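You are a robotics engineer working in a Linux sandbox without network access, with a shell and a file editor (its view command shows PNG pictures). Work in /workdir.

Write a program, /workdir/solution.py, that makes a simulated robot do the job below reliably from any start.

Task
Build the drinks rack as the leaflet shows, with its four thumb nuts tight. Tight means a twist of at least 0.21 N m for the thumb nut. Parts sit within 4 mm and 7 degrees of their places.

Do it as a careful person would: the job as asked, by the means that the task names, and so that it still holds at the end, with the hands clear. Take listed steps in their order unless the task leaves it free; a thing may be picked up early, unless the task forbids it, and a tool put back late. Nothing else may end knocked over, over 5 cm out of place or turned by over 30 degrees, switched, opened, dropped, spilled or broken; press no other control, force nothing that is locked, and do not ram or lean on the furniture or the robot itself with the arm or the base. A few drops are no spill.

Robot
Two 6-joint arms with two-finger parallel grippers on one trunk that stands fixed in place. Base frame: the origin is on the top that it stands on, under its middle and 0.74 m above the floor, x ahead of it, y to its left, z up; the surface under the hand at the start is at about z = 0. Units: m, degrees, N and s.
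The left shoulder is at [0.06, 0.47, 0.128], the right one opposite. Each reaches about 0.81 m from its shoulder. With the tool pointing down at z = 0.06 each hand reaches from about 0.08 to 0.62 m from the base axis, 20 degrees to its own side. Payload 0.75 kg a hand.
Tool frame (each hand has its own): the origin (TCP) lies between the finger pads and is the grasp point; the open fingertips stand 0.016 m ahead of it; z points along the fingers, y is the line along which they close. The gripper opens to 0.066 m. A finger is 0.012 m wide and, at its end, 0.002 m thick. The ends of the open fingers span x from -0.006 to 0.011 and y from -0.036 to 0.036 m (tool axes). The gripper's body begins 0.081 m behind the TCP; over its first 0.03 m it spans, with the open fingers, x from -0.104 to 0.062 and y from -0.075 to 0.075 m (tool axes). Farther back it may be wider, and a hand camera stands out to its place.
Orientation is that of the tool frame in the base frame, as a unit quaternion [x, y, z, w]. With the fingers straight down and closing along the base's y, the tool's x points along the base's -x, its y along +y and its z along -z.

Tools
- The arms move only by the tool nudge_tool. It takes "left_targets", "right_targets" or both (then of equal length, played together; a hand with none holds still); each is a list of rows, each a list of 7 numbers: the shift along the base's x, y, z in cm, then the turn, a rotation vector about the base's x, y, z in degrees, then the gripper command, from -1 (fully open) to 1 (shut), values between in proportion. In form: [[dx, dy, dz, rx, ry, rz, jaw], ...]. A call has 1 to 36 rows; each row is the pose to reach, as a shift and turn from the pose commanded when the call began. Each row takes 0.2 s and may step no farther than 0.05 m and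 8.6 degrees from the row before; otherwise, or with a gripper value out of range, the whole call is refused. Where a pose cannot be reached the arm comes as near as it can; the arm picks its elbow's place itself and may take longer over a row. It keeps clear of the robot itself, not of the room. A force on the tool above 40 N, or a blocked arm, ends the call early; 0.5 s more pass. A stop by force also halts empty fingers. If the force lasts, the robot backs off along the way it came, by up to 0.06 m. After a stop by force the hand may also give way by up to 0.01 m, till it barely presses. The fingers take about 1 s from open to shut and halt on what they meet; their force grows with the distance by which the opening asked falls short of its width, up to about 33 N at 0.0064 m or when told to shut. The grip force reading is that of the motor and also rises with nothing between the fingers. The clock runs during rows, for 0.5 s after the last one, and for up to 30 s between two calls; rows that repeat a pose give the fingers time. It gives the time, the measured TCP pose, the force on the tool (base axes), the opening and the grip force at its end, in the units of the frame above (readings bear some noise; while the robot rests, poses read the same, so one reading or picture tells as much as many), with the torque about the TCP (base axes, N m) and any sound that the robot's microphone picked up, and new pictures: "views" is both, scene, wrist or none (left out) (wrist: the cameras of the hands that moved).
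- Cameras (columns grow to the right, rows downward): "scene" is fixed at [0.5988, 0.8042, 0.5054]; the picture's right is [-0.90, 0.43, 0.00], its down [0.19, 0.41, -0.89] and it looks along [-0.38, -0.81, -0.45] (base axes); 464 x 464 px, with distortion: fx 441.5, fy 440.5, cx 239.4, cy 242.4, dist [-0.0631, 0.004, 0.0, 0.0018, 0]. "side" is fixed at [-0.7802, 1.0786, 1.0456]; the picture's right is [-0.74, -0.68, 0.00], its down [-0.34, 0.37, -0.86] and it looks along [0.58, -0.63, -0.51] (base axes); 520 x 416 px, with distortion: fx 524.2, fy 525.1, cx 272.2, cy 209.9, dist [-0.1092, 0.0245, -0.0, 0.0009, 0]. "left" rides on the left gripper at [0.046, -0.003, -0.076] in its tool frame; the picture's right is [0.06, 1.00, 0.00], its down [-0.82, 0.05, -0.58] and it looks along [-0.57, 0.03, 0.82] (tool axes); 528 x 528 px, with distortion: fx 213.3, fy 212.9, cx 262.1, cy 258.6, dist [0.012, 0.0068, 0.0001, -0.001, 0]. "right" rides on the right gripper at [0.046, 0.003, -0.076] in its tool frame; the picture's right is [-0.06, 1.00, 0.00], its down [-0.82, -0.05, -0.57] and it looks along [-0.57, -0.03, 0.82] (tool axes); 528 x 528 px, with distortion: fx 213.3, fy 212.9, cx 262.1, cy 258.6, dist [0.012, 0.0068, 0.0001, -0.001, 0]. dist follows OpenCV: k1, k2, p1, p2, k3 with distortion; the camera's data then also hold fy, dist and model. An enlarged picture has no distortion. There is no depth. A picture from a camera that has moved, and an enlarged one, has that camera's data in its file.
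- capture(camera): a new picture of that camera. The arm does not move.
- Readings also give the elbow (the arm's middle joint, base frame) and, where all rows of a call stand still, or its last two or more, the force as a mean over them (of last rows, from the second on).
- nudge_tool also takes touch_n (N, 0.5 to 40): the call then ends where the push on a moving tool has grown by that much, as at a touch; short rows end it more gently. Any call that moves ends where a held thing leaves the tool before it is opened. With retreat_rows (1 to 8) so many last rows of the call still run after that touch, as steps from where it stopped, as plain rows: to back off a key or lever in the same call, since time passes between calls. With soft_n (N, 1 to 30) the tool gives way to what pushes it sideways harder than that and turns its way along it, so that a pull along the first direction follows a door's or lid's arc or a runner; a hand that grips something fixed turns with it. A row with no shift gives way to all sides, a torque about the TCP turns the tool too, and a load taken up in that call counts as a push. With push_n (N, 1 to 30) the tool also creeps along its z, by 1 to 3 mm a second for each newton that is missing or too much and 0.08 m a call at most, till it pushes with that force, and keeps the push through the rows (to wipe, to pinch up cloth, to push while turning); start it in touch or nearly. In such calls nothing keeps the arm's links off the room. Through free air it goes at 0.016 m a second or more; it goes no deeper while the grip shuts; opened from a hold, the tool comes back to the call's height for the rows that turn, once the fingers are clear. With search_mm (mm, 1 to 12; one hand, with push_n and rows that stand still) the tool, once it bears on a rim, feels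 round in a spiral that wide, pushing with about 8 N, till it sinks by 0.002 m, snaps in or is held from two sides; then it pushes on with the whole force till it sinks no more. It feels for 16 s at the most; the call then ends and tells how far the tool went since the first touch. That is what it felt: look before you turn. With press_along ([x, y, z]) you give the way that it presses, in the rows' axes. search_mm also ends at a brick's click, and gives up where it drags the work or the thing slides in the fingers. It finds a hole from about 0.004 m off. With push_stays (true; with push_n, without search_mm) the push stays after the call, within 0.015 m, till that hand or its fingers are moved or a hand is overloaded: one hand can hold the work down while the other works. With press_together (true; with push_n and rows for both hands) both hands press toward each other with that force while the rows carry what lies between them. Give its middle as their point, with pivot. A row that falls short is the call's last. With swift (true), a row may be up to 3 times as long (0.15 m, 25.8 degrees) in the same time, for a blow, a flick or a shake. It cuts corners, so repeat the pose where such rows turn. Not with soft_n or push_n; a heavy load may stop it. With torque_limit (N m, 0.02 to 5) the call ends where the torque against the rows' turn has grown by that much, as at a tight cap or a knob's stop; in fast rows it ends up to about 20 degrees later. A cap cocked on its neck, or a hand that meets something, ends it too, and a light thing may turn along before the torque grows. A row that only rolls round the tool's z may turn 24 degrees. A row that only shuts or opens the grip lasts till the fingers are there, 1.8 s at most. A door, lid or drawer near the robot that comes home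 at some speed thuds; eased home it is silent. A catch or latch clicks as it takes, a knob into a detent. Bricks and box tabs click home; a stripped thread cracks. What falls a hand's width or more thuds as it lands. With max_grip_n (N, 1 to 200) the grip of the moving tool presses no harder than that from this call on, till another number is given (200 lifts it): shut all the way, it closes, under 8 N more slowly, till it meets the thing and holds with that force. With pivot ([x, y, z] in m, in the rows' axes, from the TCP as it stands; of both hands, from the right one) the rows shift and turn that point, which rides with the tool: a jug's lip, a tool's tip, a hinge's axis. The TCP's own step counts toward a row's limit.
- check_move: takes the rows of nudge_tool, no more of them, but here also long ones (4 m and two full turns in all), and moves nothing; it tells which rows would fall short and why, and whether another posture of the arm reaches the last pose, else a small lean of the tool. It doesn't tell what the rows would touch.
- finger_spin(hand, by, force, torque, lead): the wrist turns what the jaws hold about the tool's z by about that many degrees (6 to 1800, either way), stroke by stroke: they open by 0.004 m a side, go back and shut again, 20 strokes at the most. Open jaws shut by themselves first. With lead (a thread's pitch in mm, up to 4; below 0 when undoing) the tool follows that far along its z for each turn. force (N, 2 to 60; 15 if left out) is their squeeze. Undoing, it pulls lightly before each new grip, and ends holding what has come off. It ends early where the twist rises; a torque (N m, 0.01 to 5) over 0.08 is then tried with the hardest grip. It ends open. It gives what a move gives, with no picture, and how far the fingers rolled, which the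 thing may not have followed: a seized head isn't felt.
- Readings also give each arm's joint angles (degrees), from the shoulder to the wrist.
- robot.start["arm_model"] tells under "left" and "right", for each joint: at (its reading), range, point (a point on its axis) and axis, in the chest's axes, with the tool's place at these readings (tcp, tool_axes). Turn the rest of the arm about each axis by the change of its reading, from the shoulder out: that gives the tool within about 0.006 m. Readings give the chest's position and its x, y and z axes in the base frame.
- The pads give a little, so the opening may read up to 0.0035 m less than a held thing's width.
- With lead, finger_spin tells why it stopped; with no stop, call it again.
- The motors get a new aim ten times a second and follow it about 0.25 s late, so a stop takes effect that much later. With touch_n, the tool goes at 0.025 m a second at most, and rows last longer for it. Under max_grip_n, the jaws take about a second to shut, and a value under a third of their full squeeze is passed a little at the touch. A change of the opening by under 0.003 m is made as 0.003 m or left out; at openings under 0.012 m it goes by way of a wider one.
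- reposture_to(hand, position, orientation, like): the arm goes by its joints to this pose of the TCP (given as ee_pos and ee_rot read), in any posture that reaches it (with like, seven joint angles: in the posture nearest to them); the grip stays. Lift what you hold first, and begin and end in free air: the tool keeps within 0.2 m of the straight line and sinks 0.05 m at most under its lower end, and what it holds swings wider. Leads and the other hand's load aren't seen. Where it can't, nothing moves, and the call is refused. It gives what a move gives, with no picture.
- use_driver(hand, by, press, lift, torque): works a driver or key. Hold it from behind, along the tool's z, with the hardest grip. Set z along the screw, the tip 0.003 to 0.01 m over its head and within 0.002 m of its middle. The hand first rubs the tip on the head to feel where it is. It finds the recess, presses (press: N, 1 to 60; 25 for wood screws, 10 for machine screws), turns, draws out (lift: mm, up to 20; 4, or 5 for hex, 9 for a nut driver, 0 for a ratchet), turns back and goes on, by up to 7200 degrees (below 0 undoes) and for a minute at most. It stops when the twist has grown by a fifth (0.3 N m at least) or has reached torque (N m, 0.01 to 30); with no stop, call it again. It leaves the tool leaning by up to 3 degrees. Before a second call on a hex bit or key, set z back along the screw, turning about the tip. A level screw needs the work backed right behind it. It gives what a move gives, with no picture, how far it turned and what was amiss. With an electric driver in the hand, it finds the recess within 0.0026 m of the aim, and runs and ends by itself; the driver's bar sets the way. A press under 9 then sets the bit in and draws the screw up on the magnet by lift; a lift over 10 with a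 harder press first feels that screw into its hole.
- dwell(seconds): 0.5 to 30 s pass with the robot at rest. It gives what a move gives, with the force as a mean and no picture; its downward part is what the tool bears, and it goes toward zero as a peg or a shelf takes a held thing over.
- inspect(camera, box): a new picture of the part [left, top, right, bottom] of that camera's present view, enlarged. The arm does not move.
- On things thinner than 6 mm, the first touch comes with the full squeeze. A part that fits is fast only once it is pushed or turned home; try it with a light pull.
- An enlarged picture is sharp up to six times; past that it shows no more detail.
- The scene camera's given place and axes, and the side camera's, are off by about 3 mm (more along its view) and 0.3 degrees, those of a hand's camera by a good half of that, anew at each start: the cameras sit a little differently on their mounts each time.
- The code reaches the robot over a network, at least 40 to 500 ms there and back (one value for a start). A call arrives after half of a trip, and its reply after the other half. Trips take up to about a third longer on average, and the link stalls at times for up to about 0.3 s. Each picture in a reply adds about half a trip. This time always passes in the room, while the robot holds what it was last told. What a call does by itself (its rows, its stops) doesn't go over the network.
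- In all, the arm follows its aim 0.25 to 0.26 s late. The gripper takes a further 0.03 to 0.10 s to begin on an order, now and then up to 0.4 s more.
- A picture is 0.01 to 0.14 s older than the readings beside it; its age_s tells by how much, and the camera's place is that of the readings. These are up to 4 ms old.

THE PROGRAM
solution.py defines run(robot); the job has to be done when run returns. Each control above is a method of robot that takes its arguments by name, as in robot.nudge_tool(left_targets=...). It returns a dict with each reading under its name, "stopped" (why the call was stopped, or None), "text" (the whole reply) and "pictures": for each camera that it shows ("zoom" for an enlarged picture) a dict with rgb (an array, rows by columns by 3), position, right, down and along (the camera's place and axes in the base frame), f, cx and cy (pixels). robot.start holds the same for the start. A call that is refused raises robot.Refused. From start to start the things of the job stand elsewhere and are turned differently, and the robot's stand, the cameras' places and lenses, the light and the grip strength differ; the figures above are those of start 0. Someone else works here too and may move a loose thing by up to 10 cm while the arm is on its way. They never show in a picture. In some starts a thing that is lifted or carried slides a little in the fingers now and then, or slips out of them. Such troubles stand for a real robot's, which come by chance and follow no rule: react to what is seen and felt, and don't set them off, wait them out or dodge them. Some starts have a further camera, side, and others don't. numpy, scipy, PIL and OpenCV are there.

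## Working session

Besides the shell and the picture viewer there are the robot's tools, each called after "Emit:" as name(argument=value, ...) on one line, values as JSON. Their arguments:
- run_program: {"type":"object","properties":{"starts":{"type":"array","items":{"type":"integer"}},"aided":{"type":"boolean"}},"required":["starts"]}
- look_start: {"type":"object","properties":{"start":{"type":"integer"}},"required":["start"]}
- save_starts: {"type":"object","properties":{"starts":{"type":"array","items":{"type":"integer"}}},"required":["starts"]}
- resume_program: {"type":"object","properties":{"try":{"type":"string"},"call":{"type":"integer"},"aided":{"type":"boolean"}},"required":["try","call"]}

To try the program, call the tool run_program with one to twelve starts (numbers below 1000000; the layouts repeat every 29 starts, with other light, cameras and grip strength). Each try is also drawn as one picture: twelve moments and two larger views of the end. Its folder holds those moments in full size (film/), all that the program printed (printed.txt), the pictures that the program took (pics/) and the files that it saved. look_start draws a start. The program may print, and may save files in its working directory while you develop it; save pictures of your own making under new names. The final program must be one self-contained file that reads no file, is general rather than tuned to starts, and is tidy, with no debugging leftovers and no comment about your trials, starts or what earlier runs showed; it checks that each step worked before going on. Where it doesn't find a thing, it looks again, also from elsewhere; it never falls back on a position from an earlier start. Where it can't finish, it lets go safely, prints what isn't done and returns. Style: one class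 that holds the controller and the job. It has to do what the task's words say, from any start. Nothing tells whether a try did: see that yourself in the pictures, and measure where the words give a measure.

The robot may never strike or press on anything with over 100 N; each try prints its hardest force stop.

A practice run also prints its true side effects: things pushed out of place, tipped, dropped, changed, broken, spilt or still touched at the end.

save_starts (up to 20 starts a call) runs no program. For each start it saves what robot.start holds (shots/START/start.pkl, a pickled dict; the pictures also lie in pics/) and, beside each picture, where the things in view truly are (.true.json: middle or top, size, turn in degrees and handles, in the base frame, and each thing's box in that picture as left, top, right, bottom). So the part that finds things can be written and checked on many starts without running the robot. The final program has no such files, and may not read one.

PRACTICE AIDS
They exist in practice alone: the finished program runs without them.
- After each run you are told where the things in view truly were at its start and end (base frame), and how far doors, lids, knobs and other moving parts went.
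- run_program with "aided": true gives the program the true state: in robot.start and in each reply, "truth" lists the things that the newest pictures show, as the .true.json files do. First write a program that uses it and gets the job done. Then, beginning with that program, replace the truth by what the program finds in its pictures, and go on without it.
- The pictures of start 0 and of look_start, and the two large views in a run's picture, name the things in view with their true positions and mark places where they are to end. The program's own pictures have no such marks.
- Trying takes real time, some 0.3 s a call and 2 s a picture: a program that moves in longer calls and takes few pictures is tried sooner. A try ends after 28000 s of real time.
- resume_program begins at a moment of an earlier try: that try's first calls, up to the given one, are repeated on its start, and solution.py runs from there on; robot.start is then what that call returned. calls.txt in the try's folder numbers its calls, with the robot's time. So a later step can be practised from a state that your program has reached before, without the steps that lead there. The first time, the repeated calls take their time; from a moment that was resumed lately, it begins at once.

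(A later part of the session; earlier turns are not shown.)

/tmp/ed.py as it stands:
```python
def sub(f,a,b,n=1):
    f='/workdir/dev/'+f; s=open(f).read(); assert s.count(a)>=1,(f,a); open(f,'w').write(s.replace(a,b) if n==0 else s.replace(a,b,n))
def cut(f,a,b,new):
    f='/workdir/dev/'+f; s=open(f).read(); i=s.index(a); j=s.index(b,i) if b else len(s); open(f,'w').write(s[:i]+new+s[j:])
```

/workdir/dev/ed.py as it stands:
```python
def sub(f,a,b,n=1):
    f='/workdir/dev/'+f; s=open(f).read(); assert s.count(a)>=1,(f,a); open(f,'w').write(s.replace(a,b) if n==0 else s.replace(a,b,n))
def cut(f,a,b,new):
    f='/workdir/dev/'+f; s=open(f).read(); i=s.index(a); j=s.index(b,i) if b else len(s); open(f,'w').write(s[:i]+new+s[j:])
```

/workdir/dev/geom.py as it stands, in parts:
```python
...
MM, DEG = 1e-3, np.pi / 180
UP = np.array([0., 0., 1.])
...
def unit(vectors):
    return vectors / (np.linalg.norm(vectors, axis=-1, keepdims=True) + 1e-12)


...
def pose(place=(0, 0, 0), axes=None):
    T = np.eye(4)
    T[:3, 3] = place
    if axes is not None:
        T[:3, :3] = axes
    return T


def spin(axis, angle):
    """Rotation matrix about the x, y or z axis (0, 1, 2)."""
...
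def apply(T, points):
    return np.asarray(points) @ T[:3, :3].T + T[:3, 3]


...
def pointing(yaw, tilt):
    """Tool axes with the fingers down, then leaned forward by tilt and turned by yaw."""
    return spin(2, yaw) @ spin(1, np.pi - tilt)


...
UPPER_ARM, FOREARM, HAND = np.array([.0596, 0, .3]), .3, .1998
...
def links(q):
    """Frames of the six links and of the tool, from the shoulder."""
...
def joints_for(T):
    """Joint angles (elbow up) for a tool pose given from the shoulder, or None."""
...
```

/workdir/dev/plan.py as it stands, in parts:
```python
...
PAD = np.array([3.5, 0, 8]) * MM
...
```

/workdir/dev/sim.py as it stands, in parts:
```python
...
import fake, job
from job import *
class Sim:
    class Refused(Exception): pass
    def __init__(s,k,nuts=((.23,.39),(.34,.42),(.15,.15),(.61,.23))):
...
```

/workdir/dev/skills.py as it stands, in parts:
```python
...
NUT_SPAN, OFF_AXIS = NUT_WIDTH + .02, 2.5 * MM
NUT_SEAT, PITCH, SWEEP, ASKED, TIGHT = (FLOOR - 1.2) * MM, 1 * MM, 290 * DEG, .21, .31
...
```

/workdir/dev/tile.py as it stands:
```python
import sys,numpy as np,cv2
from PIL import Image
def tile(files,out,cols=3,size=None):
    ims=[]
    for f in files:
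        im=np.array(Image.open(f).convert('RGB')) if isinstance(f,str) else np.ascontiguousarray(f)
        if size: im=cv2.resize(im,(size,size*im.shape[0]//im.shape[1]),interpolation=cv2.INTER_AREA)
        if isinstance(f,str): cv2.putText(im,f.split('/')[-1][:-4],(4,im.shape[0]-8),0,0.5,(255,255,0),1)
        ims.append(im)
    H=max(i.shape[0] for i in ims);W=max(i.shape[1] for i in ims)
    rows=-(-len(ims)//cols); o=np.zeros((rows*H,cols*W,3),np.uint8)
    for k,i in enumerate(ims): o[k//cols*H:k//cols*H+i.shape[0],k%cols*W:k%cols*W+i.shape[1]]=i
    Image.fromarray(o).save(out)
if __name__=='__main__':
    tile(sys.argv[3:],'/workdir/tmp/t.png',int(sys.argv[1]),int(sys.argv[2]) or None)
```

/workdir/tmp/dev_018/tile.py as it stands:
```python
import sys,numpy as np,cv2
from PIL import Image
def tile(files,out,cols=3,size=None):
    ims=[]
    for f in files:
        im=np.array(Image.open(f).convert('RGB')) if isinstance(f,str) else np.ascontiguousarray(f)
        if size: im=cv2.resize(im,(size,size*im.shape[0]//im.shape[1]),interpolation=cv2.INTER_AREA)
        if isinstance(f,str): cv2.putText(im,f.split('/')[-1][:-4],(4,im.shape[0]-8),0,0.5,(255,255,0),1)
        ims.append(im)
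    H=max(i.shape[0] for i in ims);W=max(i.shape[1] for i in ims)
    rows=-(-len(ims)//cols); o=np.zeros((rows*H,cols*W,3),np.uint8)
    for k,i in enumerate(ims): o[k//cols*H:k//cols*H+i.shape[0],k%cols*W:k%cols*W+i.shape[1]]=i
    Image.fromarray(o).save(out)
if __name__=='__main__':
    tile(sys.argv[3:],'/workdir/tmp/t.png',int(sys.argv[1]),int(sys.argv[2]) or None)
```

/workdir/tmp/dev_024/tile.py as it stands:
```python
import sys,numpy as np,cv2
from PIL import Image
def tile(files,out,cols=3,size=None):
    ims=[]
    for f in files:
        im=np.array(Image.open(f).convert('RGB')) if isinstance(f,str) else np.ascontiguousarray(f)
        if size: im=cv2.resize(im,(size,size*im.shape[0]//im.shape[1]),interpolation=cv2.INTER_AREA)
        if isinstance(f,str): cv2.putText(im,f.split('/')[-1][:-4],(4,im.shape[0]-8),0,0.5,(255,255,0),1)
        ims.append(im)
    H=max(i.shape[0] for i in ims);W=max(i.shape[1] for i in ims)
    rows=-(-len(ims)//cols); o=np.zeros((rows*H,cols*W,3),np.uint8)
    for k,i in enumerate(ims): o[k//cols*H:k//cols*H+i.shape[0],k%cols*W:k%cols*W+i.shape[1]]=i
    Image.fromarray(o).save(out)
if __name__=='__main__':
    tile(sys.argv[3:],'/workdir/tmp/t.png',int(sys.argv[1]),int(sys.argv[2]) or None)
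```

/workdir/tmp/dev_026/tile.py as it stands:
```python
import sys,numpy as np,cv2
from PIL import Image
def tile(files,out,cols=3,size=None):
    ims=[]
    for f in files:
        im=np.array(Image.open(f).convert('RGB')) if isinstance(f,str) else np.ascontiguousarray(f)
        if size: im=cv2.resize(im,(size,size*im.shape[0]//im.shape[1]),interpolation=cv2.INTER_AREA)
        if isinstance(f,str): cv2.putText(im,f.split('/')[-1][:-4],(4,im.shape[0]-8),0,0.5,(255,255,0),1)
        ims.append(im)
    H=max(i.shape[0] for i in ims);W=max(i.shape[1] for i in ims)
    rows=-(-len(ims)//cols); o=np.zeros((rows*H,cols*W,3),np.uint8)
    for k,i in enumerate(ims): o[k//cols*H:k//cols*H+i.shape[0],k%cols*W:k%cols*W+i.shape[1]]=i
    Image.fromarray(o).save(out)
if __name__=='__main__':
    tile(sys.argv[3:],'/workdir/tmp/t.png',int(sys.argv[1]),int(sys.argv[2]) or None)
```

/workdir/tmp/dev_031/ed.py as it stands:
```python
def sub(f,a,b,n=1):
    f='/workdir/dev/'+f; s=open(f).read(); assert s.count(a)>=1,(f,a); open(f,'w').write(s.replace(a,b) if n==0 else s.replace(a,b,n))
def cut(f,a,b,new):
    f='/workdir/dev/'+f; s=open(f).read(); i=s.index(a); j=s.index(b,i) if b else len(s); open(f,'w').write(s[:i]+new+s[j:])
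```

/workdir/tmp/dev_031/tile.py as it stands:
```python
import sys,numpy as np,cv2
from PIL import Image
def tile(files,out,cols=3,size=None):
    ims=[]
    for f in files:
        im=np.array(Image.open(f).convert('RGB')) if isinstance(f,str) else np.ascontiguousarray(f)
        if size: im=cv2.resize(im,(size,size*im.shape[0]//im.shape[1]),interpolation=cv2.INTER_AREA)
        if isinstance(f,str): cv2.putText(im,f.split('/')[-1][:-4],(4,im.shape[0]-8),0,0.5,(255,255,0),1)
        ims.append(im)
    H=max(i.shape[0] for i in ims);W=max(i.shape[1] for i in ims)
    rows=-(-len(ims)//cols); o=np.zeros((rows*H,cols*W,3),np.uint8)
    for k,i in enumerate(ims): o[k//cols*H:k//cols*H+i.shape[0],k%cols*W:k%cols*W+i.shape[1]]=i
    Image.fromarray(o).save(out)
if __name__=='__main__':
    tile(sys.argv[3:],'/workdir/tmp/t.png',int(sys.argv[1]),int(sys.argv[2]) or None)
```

```bash
cd /workdir/dev; python3 - <<'E'
from ed import *
sub('sim.py',"from job import *\nclass Sim:","from job import *\nSTIFFNESS*=100000\nclass Sim:")
E
(timeout 570 python3 sim.py 16 2>&1 | tail -20); grep -c . /workdir/tmp/sim16/out.txt; grep -E "TROUBLE|PLAN" /workdir/tmp/sim16/out.txt | cut -c1-150
```

```text
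Trying again: the nut does not sit in its place.
Trying again: the nut does not sit in its place.
Trying again: the nut does not sit in its place.
Trying again: the nut does not sit in its place.
Trying again: the nut does not sit in its place.
Trying again: the nut does not sit in its place.
Trying again: the nut does not sit in its place.
Trying again: the nut does not sit in its place.
Trying again: the nut does not sit in its place.
Trying again: the nut does not sit in its place.
Trying again: the nut does not sit in its place.
Trying again: the nut does not sit in its place.
Not done: nut on the deck, nut on the deck, nut on the deck, nut on the deck, sign on the deck, divider on the deck, divider on the deck, red on the deck, orange on the deck, yellow on the deck.
455.82208371162415
1362
  32.4 #38 PLAN green left left tilt -30 0.036 4.0 False [255.22 399.64   0.14] [297.49  20.3   17.97]
  61.8 #74 PLAN blue right right tilt 0 0.012 0.0 False [142.29 -90.54   0.06] [297.01 -65.36  17.96]
  85.2 #103 PLAN purple right right tilt 0 0.012 0.1 False [ 170.28 -346.75    0.07] [ 297.05 -151.27   17.93]
 107.0 #132 PLAN divider right right tilt 0 0.005 0.1 False [ 295.03 -468.27    7.98] [362.17 -22.46  17.91]
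 134.4 #165 PLAN divider right right tilt 0 0.005 0.1 False [ 294.91 -416.15    7.97] [ 362.1  -108.36   17.91]
 163.6 #198 PLAN red left left tilt 10 0.012 0.2 True [475.62  65.11   0.23] [110.  -0.   0.]
 198.0 #224 PLAN yellow right right tilt 0 0.012 0.2 True [474.38 -89.78   0.14] [200. -30.   0.]
 223.0 #247 PLAN post right right tilt 40 0.02 2.9 False [ 492.99 -302.02    7.97] [413.74  80.78  17.85]
 246.8 #272 PLAN post right right tilt 20 0.02 0.7 False [ 493.08 -476.02    7.96] [301.75  80.69  17.82]
 269.4 #298 PLAN post right right tilt 0 0.02 0.0 False [ 493.   -418.03    7.96] [ 414.   -209.19   17.91]
 287.4 #323 PLAN post right right tilt 0 0.02 0.1 False [ 492.99 -360.04    7.96] [ 302.01 -209.28   17.89]
 303.4 #348 PLAN deck left left tilt 30 0.012 2.3 False [366.47 243.66  -0.03] [357.84 -64.19 152.85]
 333.2 #383 PLAN nut left left tilt 0 0.028 1.1 False [227.78 390.11   0.01] [413.17  80.76 177.84]
 540.8 #596 TROUBLE the nut does not sit in its place
 548.8 #602 PLAN nut left left tilt 0 0.028 4.8 False [439.9   86.06 176.97] [423.5   80.82 177.4 ]
 630.8 #680 TROUBLE the nut does not sit in its place
 637.6 #686 PLAN nut left left tilt 0 0.028 2.9 False [420.78  81.3  177.33] [416.73  80.71 177.23]
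 703.8 #762 TROUBLE the nut does not sit in its place
 710.6 #768 PLAN nut left left tilt 0 0.028 3.0 False [421.52  81.09 177.3 ] [417.02  80.8  177.18]
 784.6 #845 TROUBLE the nut does not sit in its place
 791.4 #851 PLAN nut left left tilt 0 0.028 3.3 False [424.46  81.03 177.48] [417.93  80.64 177.13]
 916.2 #972 TROUBLE the nut does not sit in its place
 923.2 #978 PLAN nut left left tilt 0 0.028 4.4 False [432.82  81.66 176.8 ] [420.91  80.53 177.16]
1003.0 #1056 TROUBLE the nut does not sit in its place
1009.8 #1062 PLAN nut left left tilt 0 0.028 2.9 False [420.51  81.44 177.42] [416.75  81.01 177.14]
1123.6 #1182 TROUBLE the nut does not sit in its place
1130.6 #1189 PLAN nut left left tilt 0 0.028 4.2 False [431.32  81.35 177.45] [420.18  80.28 177.15]
1245.4 #1301 TROUBLE the nut does not sit in its place
1253.0 #1307 PLAN nut left left tilt 0 0.028 3.6 False [427.68  81.85 177.3 ] [419.13  80.48 177.15]
1370.2 #1419 TROUBLE the nut does not sit in its place
1378.0 #1425 PLAN nut left left tilt 0 0.028 4.5 False [433.98  82.01 177.22] [421.45  80.34 177.16]
1457.6 #1503 TROUBLE the nut does not sit in its place
1464.4 #1509 PLAN nut left left tilt 0 0.028 2.9 False [420.1   81.39 177.4 ] [416.45  80.77 177.14]
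1538.0 #1586 TROUBLE the nut does not sit in its place
1544.8 #1592 PLAN nut left left tilt 0 0.028 3.2 False [423.75  81.01 177.47] [417.67  80.49 177.12]
1669.2 #1713 TROUBLE the nut does not sit in its place
```

```bash
cd /workdir/dev; cat > /tmp/n.py <<'E'
from job import *
np.set_printoptions(precision=2,suppress=True)
sh=np.array([.06,.47,.128])
for foot in ([.413,.08,.177],[.30,.08,.177]):
    foot=np.array(foot)
    axes=pointing(np.arctan2(*(foot-sh)[1::-1]),0)@spin(2,-SWEEP/2)
    T=pose(foot+.0125*UP-axes@(OFF_AXIS,0,PAD[2]),axes)
    q=joints_for(pose(-sh)@T); print(q/DEG)
    rad=unit((foot-sh)*[1,1,0]); tan=np.cross(UP,rad)
    for nod in (0,OFF_AXIS/HAND):
        out=[]
        for a in np.linspace(q[5],SWEEP/2,7):
            p=apply(pose(sh)@links(np.r_[q[:4],q[4]+nod*(np.cos(q[5])-np.cos(a)),a])[6],(OFF_AXIS,0,PAD[2]))-foot
            out.append((p@rad*1000,p@tan*1000))
        print(nod,np.array(out).T)
E
cp /tmp/n.py n_.py; python3 n_.py; rm n_.py; cat nuts.py brief.sh; cat /tmp/tail.py | head -30; ls /workdir/runs/030_start16 | grep state
```

```text
[ -47.69   38.2   -51.77   -0.    103.57 -144.84]
0 [[ 0.   -1.76 -3.71 -4.55 -3.71 -1.76 -0.  ]
 [-0.   -1.05 -0.44  1.43  3.3   3.92  2.87]]
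0.012512512512512513 [[ 0.    0.07  0.15  0.18  0.14  0.06 -0.01]
 [-0.   -1.04 -0.42  1.44  3.31  3.92  2.87]]
[ -58.21   19.42  -20.6    -0.     91.18 -144.82]
0 [[-0.   -1.76 -3.71 -4.55 -3.71 -1.76 -0.  ]
 [ 0.   -1.05 -0.44  1.43  3.3   3.92  2.87]]
0.012512512512512513 [[-0.    0.07  0.15  0.18  0.14  0.06 -0.01]
 [ 0.   -1.04 -0.42  1.44  3.31  3.92  2.87]]
import re,sys,numpy as np
for d in sys.argv[1:]:
    o=None; print(d)
    for l in open(d+'/out.txt'):
        m=re.match(r'\s*([\d.]+) #(\d+)\s+(.*)',l)
        if not m: continue
        r=m[3]; v=lambda:np.array(re.search(r'\[([^]]*)\]',r)[1].split(),float)
        if r.startswith('PLAN'):
            if o: print(o+last)
            o=f' #{m[2]} {r.split()[2][0]} {np.round(np.array(re.findall(r"\[([^]]*)\]",r)[1].split(),float))[:2]} short' if r.split()[1]=='nut' else None; last=''
        elif o is None: continue
        elif r.startswith('short'): o+=f' {v()[2]:.1f}'
        elif r.startswith('placed'): o+=f' placed {6+v()[2]:.1f} h'
        elif r.startswith('SCREW'): o+=f' {float(r.split()[2]):.1f}'
        elif r.startswith('twist'):
            last=f' -> {r.split()[2]}'
        elif r.startswith('TROUBLE'): o+=last+' <'+r[8:38]+'>'; last=''
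    if o: print(o[:300]+last)
#!/bin/bash
grep -E "PLAN|GONE|placed|REPLY|Error|TROUBLE|SCREW|in hand False" $1/out.txt | grep -v "None \['[a-z]* joints allow[^']*'\]$" | cut -c1-${2:-170}
def run(robot):
    s=X(Spy(robot)); rng=np.random.default_rng(1)
    try:
        for arm in s.arms: s.park(arm)
        L,R=s.arms; best=[]
        for _ in range(20000):
            M=pose((rng.uniform(.15,.35),rng.uniform(-.05,.05),rng.uniform(.3,.45)),Rotation.random(random_state=rng).as_matrix())
            A=M@pose(-PAD); B=M@pose(axes=spin(2,np.pi/2)@spin(1,np.pi))@pose(-PAD+(0,0,-.003))
            qa,qb=s.posture(L,A,6*DEG),s.posture(R,B,6*DEG); qc=s.posture(R,B@pose((0,0,-.08)),4*DEG); qd=s.posture(L,A@pose((0,0,-.07)),4*DEG)
            if any(q is None for q in (qa,qb,qc,qd)): continue
            best.append((sum((q[3]/1.2)**2+(q[5]/3.5)**2+(max(0,.7-q[4])/.35)**2 for q in (qa,qb)),A,B,qa,qb,qc))
        best.sort(key=lambda b:b[0]); s.say(len(best)); c,A,B,qa,qb,qc=best[0]; s.say(c,A,B,qa/DEG,qb/DEG)
        L.opening=.027; s.travel(L,qa); R.opening=.046; s.travel(R,qc)
        for d in (.04,.025,.015,.008,0):
            r=s.glide(R,B@pose((0,0,-d))); s.say(d,r,s.miss(R,B,PAD)*U)
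        s.set_fingers(R,.027); s.say(R.width); s.peek(A[:3,3],'meet',50)
        s.set_fingers(L,.046); s.say(s.glide(L,A@pose((0,0,-.06))))
    except Exception: s.say(traceback.format_exc())
state126.pkl
state160.pkl
state210.pkl
state271.pkl
state364.pkl
state415.pkl
state448.pkl
state481.pkl
state533.pkl
state652.pkl
state83.pkl
```

```bash
cd /workdir; python3 dev/build.py debug && python3 -c "import ast;ast.parse(open('solution.py').read())" && wc -l solution.py
```

```text
2052 solution.py
```

Emit:
run_program(starts=[6,16], aided=true)

```text
start 6: the program ran to its end; ended at 2687 s after 1634 calls; force stops 0; side effects: none; picture: runs/034_start6/film.png
truly, at the start (base frame, m): upper deck middle [0.394, 0.258, 0.015], turned 5.0 degrees; rack post middle [0.445, -0.303, 0.091], turned -90.0 degrees; bay divider middle [0.245, -0.312, 0.033], turned -90.0 degrees; rack post middle [0.445, -0.361, 0.091], turned -90.0 degrees; bay divider middle [0.245, -0.364, 0.033], turned -90.0 degrees; rack post middle [0.445, -0.419, 0.091], turned -90.0 degrees; bay divider middle [0.245, -0.416, 0.033], turned -90.0 degrees; rack post middle [0.445, -0.477, 0.091], turned -90.0 degrees; bay divider middle [0.245, -0.468, 0.033], turned -90.0 degrees; red bay tag middle [0.174, 0.041, 0.015], turned -33.0 degrees; orange bay tag middle [0.023, -0.262, 0.015], turned -31.0 degrees; yellow bay tag middle [0.055, 0.353, 0.015], turned -31.0 degrees; green bay tag middle [0.124, -0.106, 0.015], turned 133.0 degrees; blue bay tag middle [0.182, -0.232, 0.015], turned -138.0 degrees; purple bay tag middle [0.201, -0.08, 0.015], turned 58.0 degrees; drinks sign middle [0.355, -0.39, 0.038], turned -90.0 degrees
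truly, at the end (base frame, m): upper deck middle [0.311, -0.064, 0.169], turned -90.0 degrees; rack post middle [0.366, 0.08, 0.101], turned -1.0 degrees; bay divider middle [0.314, -0.106, 0.197], turned -90.0 degrees; rack post middle [0.254, -0.21, 0.101], turned -2.0 degrees; bay divider middle [0.313, -0.021, 0.197], turned -90.0 degrees; rack post middle [0.366, -0.21, 0.101], turned -92.0 degrees; bay divider middle [0.311, -0.106, 0.043], turned -90.0 degrees; rack post middle [0.254, 0.08, 0.101], turned -1.0 degrees; bay divider middle [0.312, -0.022, 0.043], turned -90.0 degrees; red bay tag middle [0.248, 0.022, 0.187], turned 90.0 degrees; orange bay tag middle [0.249, -0.064, 0.187], turned -90.0 degrees; yellow bay tag middle [0.055, 0.353, 0.015], turned -31.0 degrees; green bay tag middle [0.247, 0.021, 0.033], turned 90.0 degrees; blue bay tag middle [0.247, -0.065, 0.033], turned -90.0 degrees; purple bay tag middle [0.247, -0.151, 0.033], turned 90.0 degrees; drinks sign middle [0.375, -0.064, 0.202], turned -90.0 degrees
Trying again: the nut does not go in.
Trying again: the hand was stopped on its way.
Trying again: the arm was stopped on its way.
Trying again: the yellow is out of reach.
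Trying again: the yellow is out of reach.
Trying again: the yellow is out of reach.
Trying again: the yellow is out of reach.
Trying again: the yellow is out of reach.
Trying again: the yellow is out of reach.
Trying again: the yellow is out of reach.
Trying again: the yellow is out of reach.
Trying again: the yellow is out of reach.
Trying again: the yellow is out of reach.
Trying again: the yellow is out of reach.
Not done: yellow on the deck.

start 16: the program ran to its end; ended at 2209 s after 1443 calls; force stops 0; side effects: none; picture: runs/034_start16/film.png
truly, at the start (base frame, m): upper deck middle [0.369, 0.243, 0.015], turned 2.0 degrees; rack post middle [0.495, -0.303, 0.091], turned -90.0 degrees; bay divider middle [0.295, -0.312, 0.033], turned -90.0 degrees; rack post middle [0.495, -0.361, 0.091], turned -90.0 degrees; bay divider middle [0.295, -0.364, 0.033], turned -90.0 degrees; rack post middle [0.495, -0.419, 0.091], turned -90.0 degrees; bay divider middle [0.295, -0.416, 0.033], turned -90.0 degrees; rack post middle [0.495, -0.477, 0.091], turned -90.0 degrees; bay divider middle [0.295, -0.468, 0.033], turned -90.0 degrees; red bay tag middle [0.476, 0.065, 0.015], turned -175.0 degrees; orange bay tag middle [0.132, 0.155, 0.015], turned 176.0 degrees; yellow bay tag middle [0.476, -0.09, 0.015], turned -25.0 degrees; green bay tag middle [0.254, 0.401, 0.015], turned 76.0 degrees; blue bay tag middle [0.142, -0.091, 0.015], turned -96.0 degrees; purple bay tag middle [0.17, -0.348, 0.015], turned 49.0 degrees; drinks sign middle [0.405, -0.39, 0.038], turned -90.0 degrees
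truly, at the end (base frame, m): upper deck middle [0.36, -0.064, 0.169], turned -90.0 degrees; rack post middle [0.304, -0.21, 0.101], turned -2.0 degrees; bay divider middle [0.361, -0.022, 0.197], turned -90.0 degrees; rack post middle [0.415, -0.209, 0.101], turned -90.0 degrees; bay divider middle [0.362, -0.108, 0.197], turned -90.0 degrees; rack post middle [0.416, 0.08, 0.101], turned -91.0 degrees; bay divider middle [0.361, -0.107, 0.043], turned -90.0 degrees; rack post middle [0.305, 0.08, 0.101], turned 0.0 degrees; bay divider middle [0.362, -0.022, 0.043], turned -90.0 degrees; red bay tag middle [0.297, 0.022, 0.187], turned 90.0 degrees; orange bay tag middle [0.298, -0.064, 0.187], turned -90.0 degrees; yellow bay tag middle [0.298, -0.151, 0.187], turned 91.0 degrees; green bay tag middle [0.298, 0.022, 0.033], turned 90.0 degrees; blue bay tag middle [0.297, -0.065, 0.033], turned -90.0 degrees; purple bay tag middle [0.297, -0.151, 0.033], turned 90.0 degrees; drinks sign middle [0.424, -0.064, 0.202], turned -90.0 degrees
Trying again: the nut is not where it was.
The rack is built.
```

```bash
cd /workdir; python3 dev/nuts.py runs/034_start6 runs/034_start16; grep -E "TROUBLE|REPLY|PLAN" runs/034_start6/out.txt | cut -c1-220 | uniq | head -60; ls runs/034_start6 | grep state | tr '\n' ' '
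```

```text
runs/034_start6
 #365 l [366.  74.] short 0.6 placed 4.7 h 4.5 3.8 2.8 2.1 1.3 0.4 -0.3 -1.0 -1.6 -> 0.32
 #545 l [253.  76.] short 4.2 3.9 3.8 4.0 3.6 4.0 3.7 3.7 <the nut does not go in> -0.3 placed 5.5 h
 #649 l [250.  77.] short -2.4 placed 4.0 h 4.1 3.4 2.8 1.7 1.0 0.1 -0.7 -1.5 -> 0.316
 #854 l [110.  -0.] short -1.3 placed 4.8 h
 #885 r [ 363. -215.] short <the hand was stopped on its wa>
 #910 r [ 363. -215.] short -1.5 placed 4.5 h 4.6 3.9 3.0 2.1 1.3 0.5 -0.2 -1.1 -1.6 -1.6 -1.6 -1.6 -> 0.235
 #1123 l [110.  -0.] short -1.3 placed 4.8 h
 #1148 r [ 251. -214.] short -2.1 placed 4.2 h 4.4 3.5 2.9 2.1 1.3 0.5 -0.4 -1.2 -1.6 -> 0.315
runs/034_start16
 #422 l [413.  79.] short <the nut is not where it was>
 #434 l [413.  79.] short -1.0 placed 4.2 h 4.1 3.4 2.5 1.7 1.1 0.1 -0.7 -1.4 -> 0.326
 #635 l [300.  78.] short -2.1 placed 3.9 h 4.0 3.2 2.6 1.8 1.1 0.3 -0.5 -1.1 -1.5 -1.6 -> 0.235
 #852 l [140.  60.] short -0.6 placed 5.0 h
 #875 r [ 410. -213.] short -1.0 placed 4.9 h 5.0 4.2 3.5 2.7 1.9 1.1 0.4 -0.5 -1.0 -1.1 -1.1 -0.9 -1.0 -> 0.196
 #1068 r [ 298. -209.] short -1.3 placed 4.3 h 4.4 3.6 2.9 2.3 1.4 0.5 -0.4 -1.3 -> 0.322
  89.3 #47 PLAN green right right tilt 0 0.012 0.1 False [ 120.7  -108.45    0.02] [246.29  16.85  17.97]
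 149.0 #81 PLAN blue right right tilt 0 0.012 0.0 False [ 177.75 -235.76    0.02] [245.44 -69.44  18.  ]
 202.8 #111 PLAN purple right right tilt 0 0.012 0.0 False [200.04 -84.44  -0.02] [ 244.31 -155.36   18.01]
 252.0 #146 PLAN divider right right tilt 0 0.005 0.1 False [ 236.75 -472.29    7.99] [310.42 -27.48  18.02]
 314.9 #185 PLAN divider right right tilt 0 0.005 0.1 False [ 237.81 -420.05    8.  ] [ 309.4  -113.23   18.03]
 375.1 #217 PLAN post right right tilt 30 0.02 1.4 False [ 439.45 -310.07    8.02] [366.23  73.89  18.02]
 423.6 #243 PLAN post right right tilt 20 0.02 0.5 False [ 436.98 -483.94    8.01] [254.25  75.62  18.02]
 479.2 #273 PLAN post right right tilt 0 0.02 0.0 False [ 437.92 -425.87    8.01] [ 362.05 -215.98   18.01]
 524.4 #298 PLAN post right right tilt 0 0.02 0.0 False [ 438.56 -367.92    8.03] [ 249.93 -214.38   18.  ]
 564.6 #323 PLAN deck left left tilt 30 0.012 2.1 False [396.97 252.03   0.03] [308.06 -70.28 153.  ]
 630.7 #365 PLAN nut left left tilt 0 0.028 0.1 False [ 15.46 207.73   0.04] [365.77  73.91 177.77]
 978.9 #545 PLAN nut left left tilt 0 0.028 0.0 False [442.57 430.26   0.05] [252.67  75.61 177.85]
1097.9 #638 TROUBLE the nut does not go in
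1115.2 #649 PLAN nut left left tilt 0 0.028 0.0 False [278.84 391.92  -0.1 ] [249.64  76.84 178.51]
1454.7 #854 PLAN nut left left tilt 0 0.028 6.1 True [ 62.46 281.47   0.03] [110.  -0.   0.]
1503.1 #885 PLAN nut right right tilt 0 0.028 0.0 False [109.67  -0.21  -1.22] [ 363.18 -214.84  177.95]
1529.0 #893   REPLY right None ["right hand out of reach, approached as far as the arm can: row 1 (row 1: the arm would meet the robot's body; short by 0.005 m and 1.0 degrees)"]
1530.9 #894 TROUBLE the hand was stopped on its way
1536.5 #910 PLAN nut right right tilt 0 0.028 0.1 False [109.95   0.31  -1.38] [ 363.19 -215.    177.92]
1921.7 #1123 PLAN nut left left tilt 0 0.028 6.1 True [442.58 431.56  -0.89] [110.  -0.   0.]
1971.5 #1148 PLAN nut right right tilt 0 0.028 0.0 False [110.06   0.09  -1.19] [ 250.97 -213.65  178.01]
1993.7 #1157   REPLY right None ["right hand out of reach, approached as far as the arm can: row 1 (row 1: the arm would meet the robot's body; short by 0.004 m and 0.0 degrees)"]
2298.7 #1311 PLAN sign right right tilt 10 0.005 0.4 False [ 349.12 -396.27    8.02] [372.99 -71.81 172.18]
2351.2 #1344 PLAN divider right right tilt 10 0.005 0.3 False [ 239.65 -368.97    8.03] [312.82 -26.58 172.36]
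2420.0 #1382 PLAN divider right right tilt 0 0.005 0.1 False [ 240.4  -316.82    8.04] [ 311.43 -112.24  172.34]
2477.8 #1415 PLAN red left left tilt 0 0.012 0.5 False [174.25  36.73  -0.02] [248.23  17.64 172.61]
2537.1 #1450 PLAN orange right right tilt 0 0.012 0.1 False [  18.34 -264.21   -0.01] [246.99 -68.4  172.45]
2592.4 #1495 PLAN yellow left left tilt 20 0.012 7.1 True [ 58.52 351.05  -0.01] [140.  -0.   0.]
2617.5 #1498   REPLY left None ["left hand out of reach, approached as far as the arm can: row 11 (row 11: the arm would meet the robot's body; short by 0.007 m and 4.0 degrees)"]
2619.4 #1499 TROUBLE the arm was stopped on its way
2619.4 #1511 TROUBLE the yellow is out of reach
2619.4 #1523 TROUBLE the yellow is out of reach
2619.4 #1535 TROUBLE the yellow is out of reach
2619.4 #1547 TROUBLE the yellow is out of reach
2619.4 #1559 TROUBLE the yellow is out of reach
2619.4 #1571 TROUBLE the yellow is out of reach
2619.4 #1583 TROUBLE the yellow is out of reach
2619.4 #1595 TROUBLE the yellow is out of reach
2619.4 #1607 TROUBLE the yellow is out of reach
2619.4 #1619 TROUBLE the yellow is out of reach
2619.4 #1631 TROUBLE the yellow is out of reach
state110.pkl state1119.pkl state1311.pkl state1342.pkl state1381.pkl state1414.pkl state142.pkl state1449.pkl state1478.pkl state1631.pkl state182.pkl state217.pkl state243.pkl state273.pkl state298.pkl state323.pkl state362.pkl state543.pkl state80.pkl state832.pkl 
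```

View /workdir/runs/034_start6/film.png

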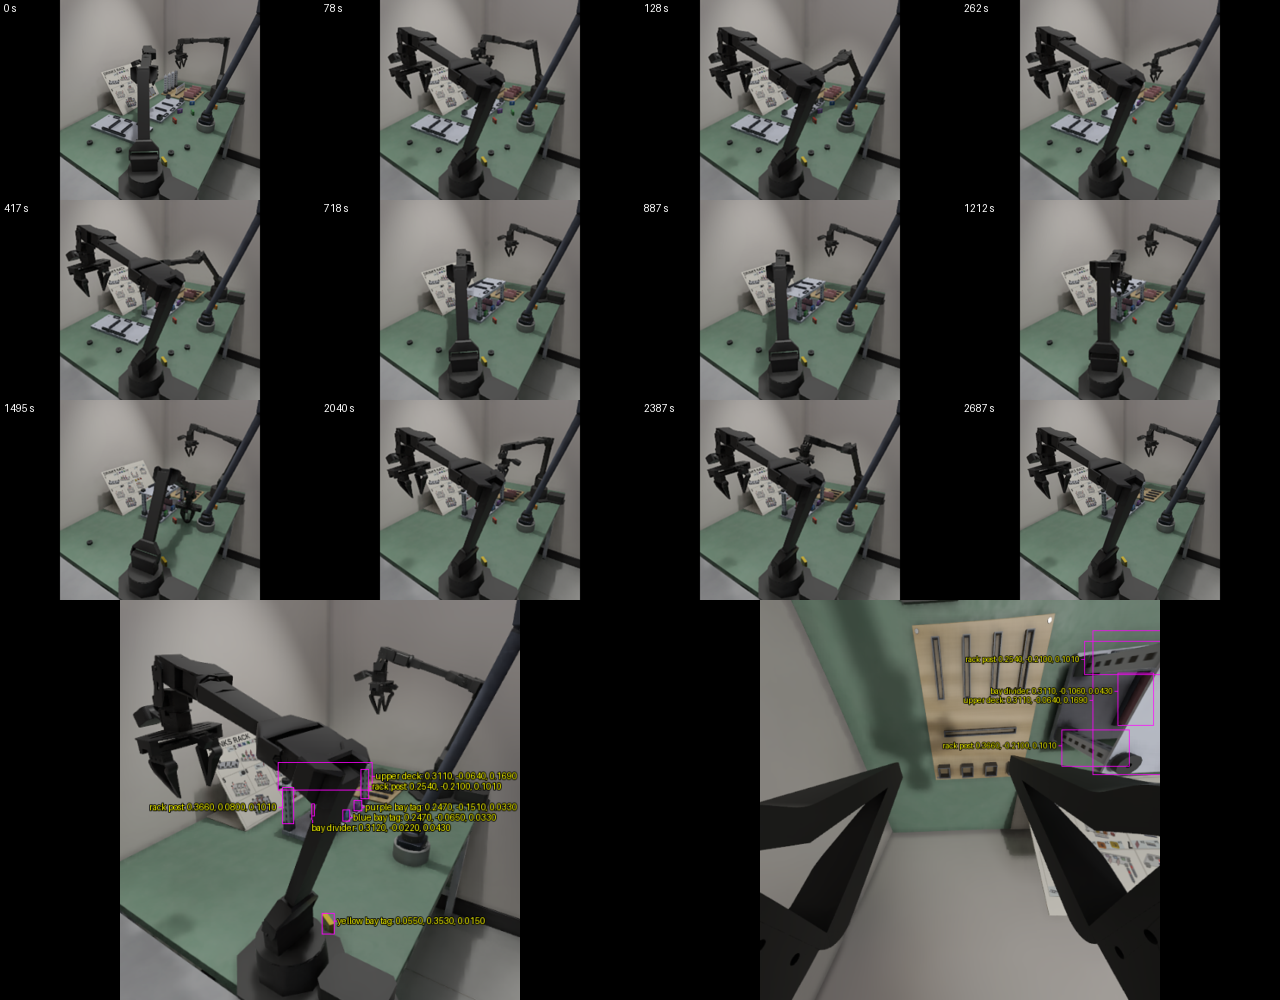

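```bash
cd /workdir; ls -l --time-style=full-iso runs/034_start6/fit001.jpg runs/034_start6/out.txt runs/034_start16/fit001.jpg runs/034_start16/out.txt | cut -c30-; awk '$2=="#545",$2=="#649"' runs/034_start6/out.txt | grep -E "entered|seated|short|lined|in hand|nut score" | cut -c1-150 | head -48; echo; grep -E "twist|SCREW" runs/034_start16/out.txt | awk '{n=substr($2,2)+0} n>=960 && n<=1066' | cut -c1-110
```

```text
03 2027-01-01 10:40:05.279832348 +0000 runs/034_start16/fit001.jpg
73 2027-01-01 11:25:54.116354758 +0000 runs/034_start16/out.txt
66 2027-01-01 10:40:05.594977564 +0000 runs/034_start6/fit001.jpg
87 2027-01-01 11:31:59.249970923 +0000 runs/034_start6/out.txt
 985.5 #547   pic128 left nut score 0.81 n 140 surprise 1.9 [ 0.97 -1.13  0.62 -0.26  2.67 -3.91] 
 988.4 #549   pic129 left nut score 0.83 n 146 surprise 1.1 [-0.02  0.04  0.68 -0.13 -0.32  0.63] 
 992.5 #552   lined up [ 0.45 -0.21 -0.06  0.04  0.08  0.08]
 998.6 #557   pic130 left nut score 0.88 n 178 surprise 0.4 [ 0.01  0.47  0.47 -0.62 -0.12  0.23] 
 998.6 #557   in hand [-0.91  0.04  0.12 -0.08 -0.59  0.25]
1005.5 #560   pic132 left nut score 0.87 n 179 surprise 0.4 [ 0.05 -0.02 -0.01  0.16  0.01  0.16] 
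1005.5 #560   in hand [-0.94  0.09  0.13 -0.15 -0.42  0.38]
1010.8 #563   lined up [-0.07 -0.02 -0.95  0.01  0.06  0.04]
1012.3 #564   entered [ 0.43 -0.41  4.09 -0.42 -0.22 -0.06] [1.2, -3.2, 4.4]
1014.3 #565   entered [ 0.46 -0.43  4.09 -0.48 -0.32 -0.06] [-0.2, 1.3, 12.5]
1014.3 #567   pic134 left nut score 0.87 n 179 surprise 0.2 [-0.    0.04 -0.08 -0.38 -0.05  0.09] 
1014.3 #567   in hand [-0.92  0.09  0.04 -0.19 -0.79  0.47]
1014.3 #567   short [ 0.38 -0.8   4.23 -0.72 -0.48 -0.19]
1017.5 #570   pic136 left nut score 0.88 n 179 surprise 0.2 [ 0.02 -0.01 -0.    0.02 -0.01  0.1 ] 
1017.5 #570   in hand [-0.92  0.1   0.04 -0.23 -0.76  0.56]
1022.5 #573   lined up [-0.1   0.02 -0.77 -0.11  0.01 -0.19]
1024.0 #574   entered [ 0.39 -0.77  4.24 -0.27 -0.03 -0.03] [1.2, -0.8, 10.8]
1025.9 #575   entered [ 0.46 -0.62  4.25 -0.38 -0.23  0.07] [1.4, -2.0, 12.6]
1025.9 #577   pic138 left nut score 0.87 n 180 surprise 0.2 [-0.02  0.02 -0.02 -0.44 -0.08  0.07] 
1025.9 #577   in hand [-0.91  0.09  0.01 -0.23 -1.2   0.66]
1025.9 #577   short [ 0.76 -1.59  3.85 -0.82 -0.48 -0.08]
1029.0 #580   pic140 left nut score 0.86 n 179 surprise 0.2 [-0.    0.02  0.04  0.05 -0.03  0.09] 
1029.0 #580   in hand [-0.95  0.09  0.03 -0.25 -1.15  0.74]
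1034.2 #583   lined up [ 0.48 -0.    1.3  -0.06  0.03  0.16]
1035.9 #584   entered [ 0.02 -0.18  4.07 -0.7  -0.39  0.06] [3.5, -4.4, 3.7]
1037.8 #585   entered [ 0.49 -0.83  4.05 -0.55 -0.35  0.05] [-1.3, 2.5, 7.9]
1037.8 #587   pic142 left nut score 0.86 n 181 surprise 0.2 [-0.01  0.01 -0.07 -0.13 -0.05  0.07] 
1037.8 #587   in hand [-0.92  0.08 -0.03 -0.26 -1.28  0.83]
1037.8 #587   short [-0.03 -1.57  3.79 -0.71 -0.44 -0.13]
1041.2 #590   pic144 left nut score 0.86 n 181 surprise 0.3 [-0.   -0.01  0.02  0.11  0.04  0.07] 
1041.2 #590   in hand [-0.92  0.08 -0.01 -0.32 -1.16  0.87]
1046.2 #593   lined up [-0.1  -0.2  -0.57 -0.1  -0.01  0.2 ]
1047.7 #594   entered [ 0.17 -0.36  3.86 -0.47 -0.19 -0.06] [0.9, -1.9, 9.8]
1049.4 #595   seated [ 0.2  -0.39  3.97 -0.53 -0.29 -0.06] [-0.6, 1.1, 12.5]
1049.4 #597   pic146 left nut score 0.88 n 182 surprise 0.2 [ 0.01  0.03 -0.02 -0.44 -0.09  0.03] 
1049.4 #597   in hand [-0.91  0.09 -0.04 -0.3  -1.61  0.94]
1049.4 #597   short [-0.05 -0.84  4.   -0.95 -0.44 -0.14]
1052.5 #600   pic148 left nut score 0.90 n 181 surprise 0.2 [ 0.01 -0.01 -0.02  0.11  0.02  0.08] 
1052.5 #600   in hand [-0.9   0.09 -0.05 -0.35 -1.5   0.99]
1057.4 #603   lined up [-0.22 -0.5  -0.18 -0.01  0.07 -0.12]
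1059.0 #604   entered [-0.15 -0.17  3.66 -0.38 -0.11 -0.06] [1.6, -5.1, 4.2]
1060.7 #605   seated [-0.   -0.35  3.78 -0.59 -0.25  0.04] [-0.3, 1.2, 12.7]
1060.7 #607   pic150 left nut score 0.87 n 181 surprise 0.1 [-0.    0.02 -0.03 -0.26 -0.05  0.02] 
1060.7 #607   in hand [-0.89  0.09 -0.08 -0.34 -1.76  1.03]
1060.7 #607   short [ 0.72 -1.4   3.63 -0.89 -0.46 -0.  ]
1063.8 #610   pic152 left nut score 0.90 n 181 surprise 0.1 [ 0.01 -0.02  0.    0.11  0.    0.04] 
1063.8 #610   in hand [-0.89  0.1  -0.07 -0.36 -1.65  1.06]
1068.8 #613   lined up [ 0.1  -0.42 -0.28 -0.13 -0.08  0.  ]

1485.3 #969   SCREW height 1.1 miss [-0.71 -0.19 -0.77 -0.08  0.17 -0.16] 0.0264 22.8
1486.4 #970     twist 12 -0.025 0.0264 [-1.  0. -0.] 0.084
1497.0 #972     twist 285 0.0 0.0264 [-1. -0. -0.] 0.088
1507.1 #977   SCREW height 0.42 miss [ 0.02 -1.07  1.   -0.18  0.09  4.14] 0.0269 23.0
1508.2 #978     twist 12 -0.008 0.0269 [1. 0. 0.] 0.088
1519.0 #980     twist 289 -0.044 0.0269 [ 0. -1. -0.] 0.084
1529.1 #985   SCREW height -0.52 miss [-0.27 -0.58  1.5  -0.06 -0.03  4.34] 0.0269 23.0
1530.4 #986     twist 12 0.036 0.0269 [1. 1. 0.] 0.084
1531.5 #987     twist 23 -0.064 0.0269 [1. 0. 0.] 0.084
1532.7 #988     twist 35 -0.024 0.0269 [-0.  0. -0.] 0.084
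1534.0 #989     twist 47 -0.014 0.0269 [-0.  0. -1.] 0.084
1535.3 #990     twist 59 0.007 0.0269 [-2. -3.  1.] 0.084
1536.5 #991     twist 70 0.027 0.0269 [ 2.  0. -1.] 0.084
1537.8 #992     twist 81 0.048 0.0269 [-1. -1.  1.] 0.084
1539.3 #993     twist 93 0.016 0.0269 [2. 1. 1.] 0.084
1540.4 #994     twist 104 0.035 0.0269 [4. 1. 3.] 0.084
1541.7 #995     twist 116 0.076 0.0269 [ 2. -1.  1.] 0.084
1542.7 #996     twist 121 0.097 0.0269 [ 2.  0. -0.] 0.084
1543.8 #997     twist 127 0.116 0.0269 [3. 1. 1.] 0.084
1544.9 #998     twist 133 0.085 0.0264 [ 2. -1. -0.] 0.084
1546.0 #999     twist 138 0.086 0.0264 [ 2. -1. -0.] 0.084
1547.0 #1000     twist 143 0.085 0.0264 [ 1. -2. -0.] 0.084
1548.1 #1001     twist 149 0.107 0.0264 [ 1. -2.  0.] 0.084
1549.0 #1002     twist 154 0.168 0.0264 [4. 0. 1.] 0.084
1550.1 #1003     twist 160 0.174 0.0264 [ 1. -2. -0.] 0.084
1551.0 #1004     twist 165 0.218 0.0264 [ 2. -0.  0.] 0.084
1552.1 #1005     twist 167 0.127 0.0264 [ 1. -2.  0.] 0.084
1554.3 #1007     twist 173 0.253 0.0264 [ 2. -2. -0.] 0.084
1556.4 #1009     twist 176 0.273 0.0264 [ 1. -2.  0.] 0.084
1558.5 #1011     twist 179 0.284 0.0264 [ 2. -2.  1.] 0.084
1560.6 #1013     twist 182 0.308 0.0264 [ 4.  0. -0.] 0.084
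1562.7 #1015     twist 185 0.261 0.0264 [5. 1. 2.] 0.084
1564.9 #1017     twist 189 0.223 0.0269 [ 3. -2.  0.] 0.084
1573.2 #1022   SCREW height -1.0 miss [-0.65 -0.86  1.56 -0.3  -0.01  3.87] 0.0264 23.0
1575.4 #1024     twist 11 0.227 0.0269 [ 1. -2.  0.] 0.084
1576.3 #1025     twist 14 0.216 0.0269 [-0. -3.  1.] 0.084
1577.2 #1026     twist 18 0.146 0.0269 [ 0. -0.  0.] 0.084
1585.1 #1033   SCREW height -1.06 miss [ 0.61 -0.82 -0.33 -0.42  0.06 -0.03] 0.0264 23.2
1586.2 #1034     twist 11 0.197 0.0269 [2. 0. 1.] 0.084
1587.1 #1035     twist 15 0.147 0.0269 [ 1. -1.  1.] 0.084
1588.2 #1036     twist 20 0.117 0.0269 [-1. -1. -0.] 0.084
1596.3 #1043   SCREW height -1.05 miss [-0.65 -0.94 -0.29 -0.18  0.17 -0.04] 0.0264 22.8
1597.4 #1044     twist 11 0.216 0.0269 [ 1. -1. -0.] 0.084
1598.3 #1045     twist 14 0.186 0.0269 [-1. -2. -0.] 0.084
1599.2 #1046     twist 17 0.147 0.0269 [ 1. -1. -1.] 0.084
1604.7 #1050   SCREW height -0.9 miss [ 0.09 -0.33 -0.11 -0.16  0.09  4.35] 0.0264 23.3
1607.0 #1052     twist 11 0.237 0.0266 [2. 1. 2.] 0.084
1607.9 #1053     twist 14 0.227 0.0269 [2. 0. 3.] 0.084
1608.8 #1054     twist 17 0.176 0.0269 [2. 1. 1.] 0.084
1614.3 #1058   SCREW height -0.98 miss [ 0.53 -0.5  -0.01 -0.06 -0.03  3.99] 0.0264 23.5
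1616.5 #1060     twist 11 0.226 0.0266 [-1. -2.  0.] 0.084
1617.4 #1061     twist 14 0.236 0.0269 [-1. -1. -0.] 0.084
1618.3 #1062     twist 17 0.196 0.0269 [-1. -1. -0.] 0.084
1619.2 #1063     twist 20 0.196 0.0269 [-2. -2.  0.] 0.084
```

```bash
cd /workdir; awk '$2=="#545",$2=="#670"' runs/034_start6/out.txt | grep -E "deck score" | cut -c1-130 | sed -n '1,6p;15,30p'; cd runs/034_start6; python3 ../../dev/tile.py 3 420 fit131.jpg fit132.jpg fit133.jpg fit134.jpg fit139.jpg fit141.jpg
```

```text
1005.5 #559   pic131 left deck score 0.76 n 319 surprise 2.9 [-2.57 -1.82 -2.36 -0.09 -0.36  0.49] 
1014.3 #566   pic133 left deck score 0.65 n 329 surprise 1.1 [-0.29  0.16 -0.53 -0.05 -0.01  0.01] 
1017.5 #569   pic135 left deck score 0.64 n 330 surprise 1.5 [-0.72 -0.05 -0.59 -0.01 -0.07  0.02] 
1025.9 #576   pic137 left deck score 0.69 n 332 surprise 2.2 [-0.27  0.02 -0.91 -0.    0.   -0.07] 
1029.0 #579   pic139 left deck score 0.64 n 331 surprise 1.0 [-0.16  0.35  0.05 -0.06 -0.07  0.09] 
1037.8 #586   pic141 left deck score 0.65 n 341 surprise 1.4 [ 0.38  0.2  -0.5   0.02  0.03  0.01] 
1086.5 #629   pic159 left deck score 0.70 n 324 surprise 1.5 [-0.81 -0.11 -0.31  0.   -0.07 -0.04] 
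1094.7 #636   pic161 left deck score 0.69 n 331 surprise 2.2 [-0.75 -0.24 -0.6   0.07 -0.05 -0.1 ] 
1141.1 #663   pic169 left deck score 0.80 n 400 surprise 2.9 [ 5.19  1.74 -0.2  -0.15  0.01  0.06] 
1159.1 #678   pic171 left deck score 0.77 n 598 surprise 0.9 [ 0.4  -0.23 -0.22  0.04 -0.01 -0.03] 
1166.1 #683   pic173 left deck score 0.54 n 525 surprise 1.6 [ 0.43  0.82 -0.47 -0.08  0.11 -0.1 ] REJECT
1572.1 #929   pic193 right deck score 0.95 n 155 surprise 0.7 [-0.61 -0.09 -0.52 -0.02 -0.1   0.11] 
1580.3 #936   pic195 right deck score 0.88 n 94 surprise 1.0 [-0.3   0.2   0.39 -0.03 -0.06  0.13] 
1587.2 #941   pic197 right deck score 0.53 n 291 surprise 1.4 [ 0.24 -0.23  0.16  0.03  0.2  -0.03] REJECT
2007.7 #1165   pic219 right deck score 0.79 n 416 surprise 2.0 [-0.52  0.16 -1.19 -0.09  0.17 -0.34] 
2016.6 #1172   pic221 right deck score 0.79 n 592 surprise 0.8 [-0.3  -0.17 -0.12  0.06  0.   -0.  ] 
2023.3 #1177   pic223 right deck score 0.54 n 523 surprise 1.5 [-0.35  0.86 -0.24 -0.08 -0.12  0.09] REJECT
2329.8 #1324   pic234 right deck score 0.91 n 664 surprise 1.3 [-1.21  0.7   0.8  -0.   -0.05 -0.05] 
2329.8 #1325   pic235 left deck score 0.90 n 1019 surprise 1.4 [ 1.11  0.06 -0.41  0.05  0.02  0.01] 
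2333.4 #1328   pic237 right deck score 0.92 n 560 surprise 0.6 [ 0.23 -0.04  0.03  0.03  0.01 -0.01] 
2333.4 #1329   pic238 left deck score 0.89 n 1027 surprise 0.9 [ 0.02  0.01 -0.28  0.05 -0.02 -0.06] 
2343.2 #1336   pic240 right deck score 0.88 n 398 surprise 0.8 [-0.2  -0.37 -0.08  0.06 -0.04 -0.02] 
```

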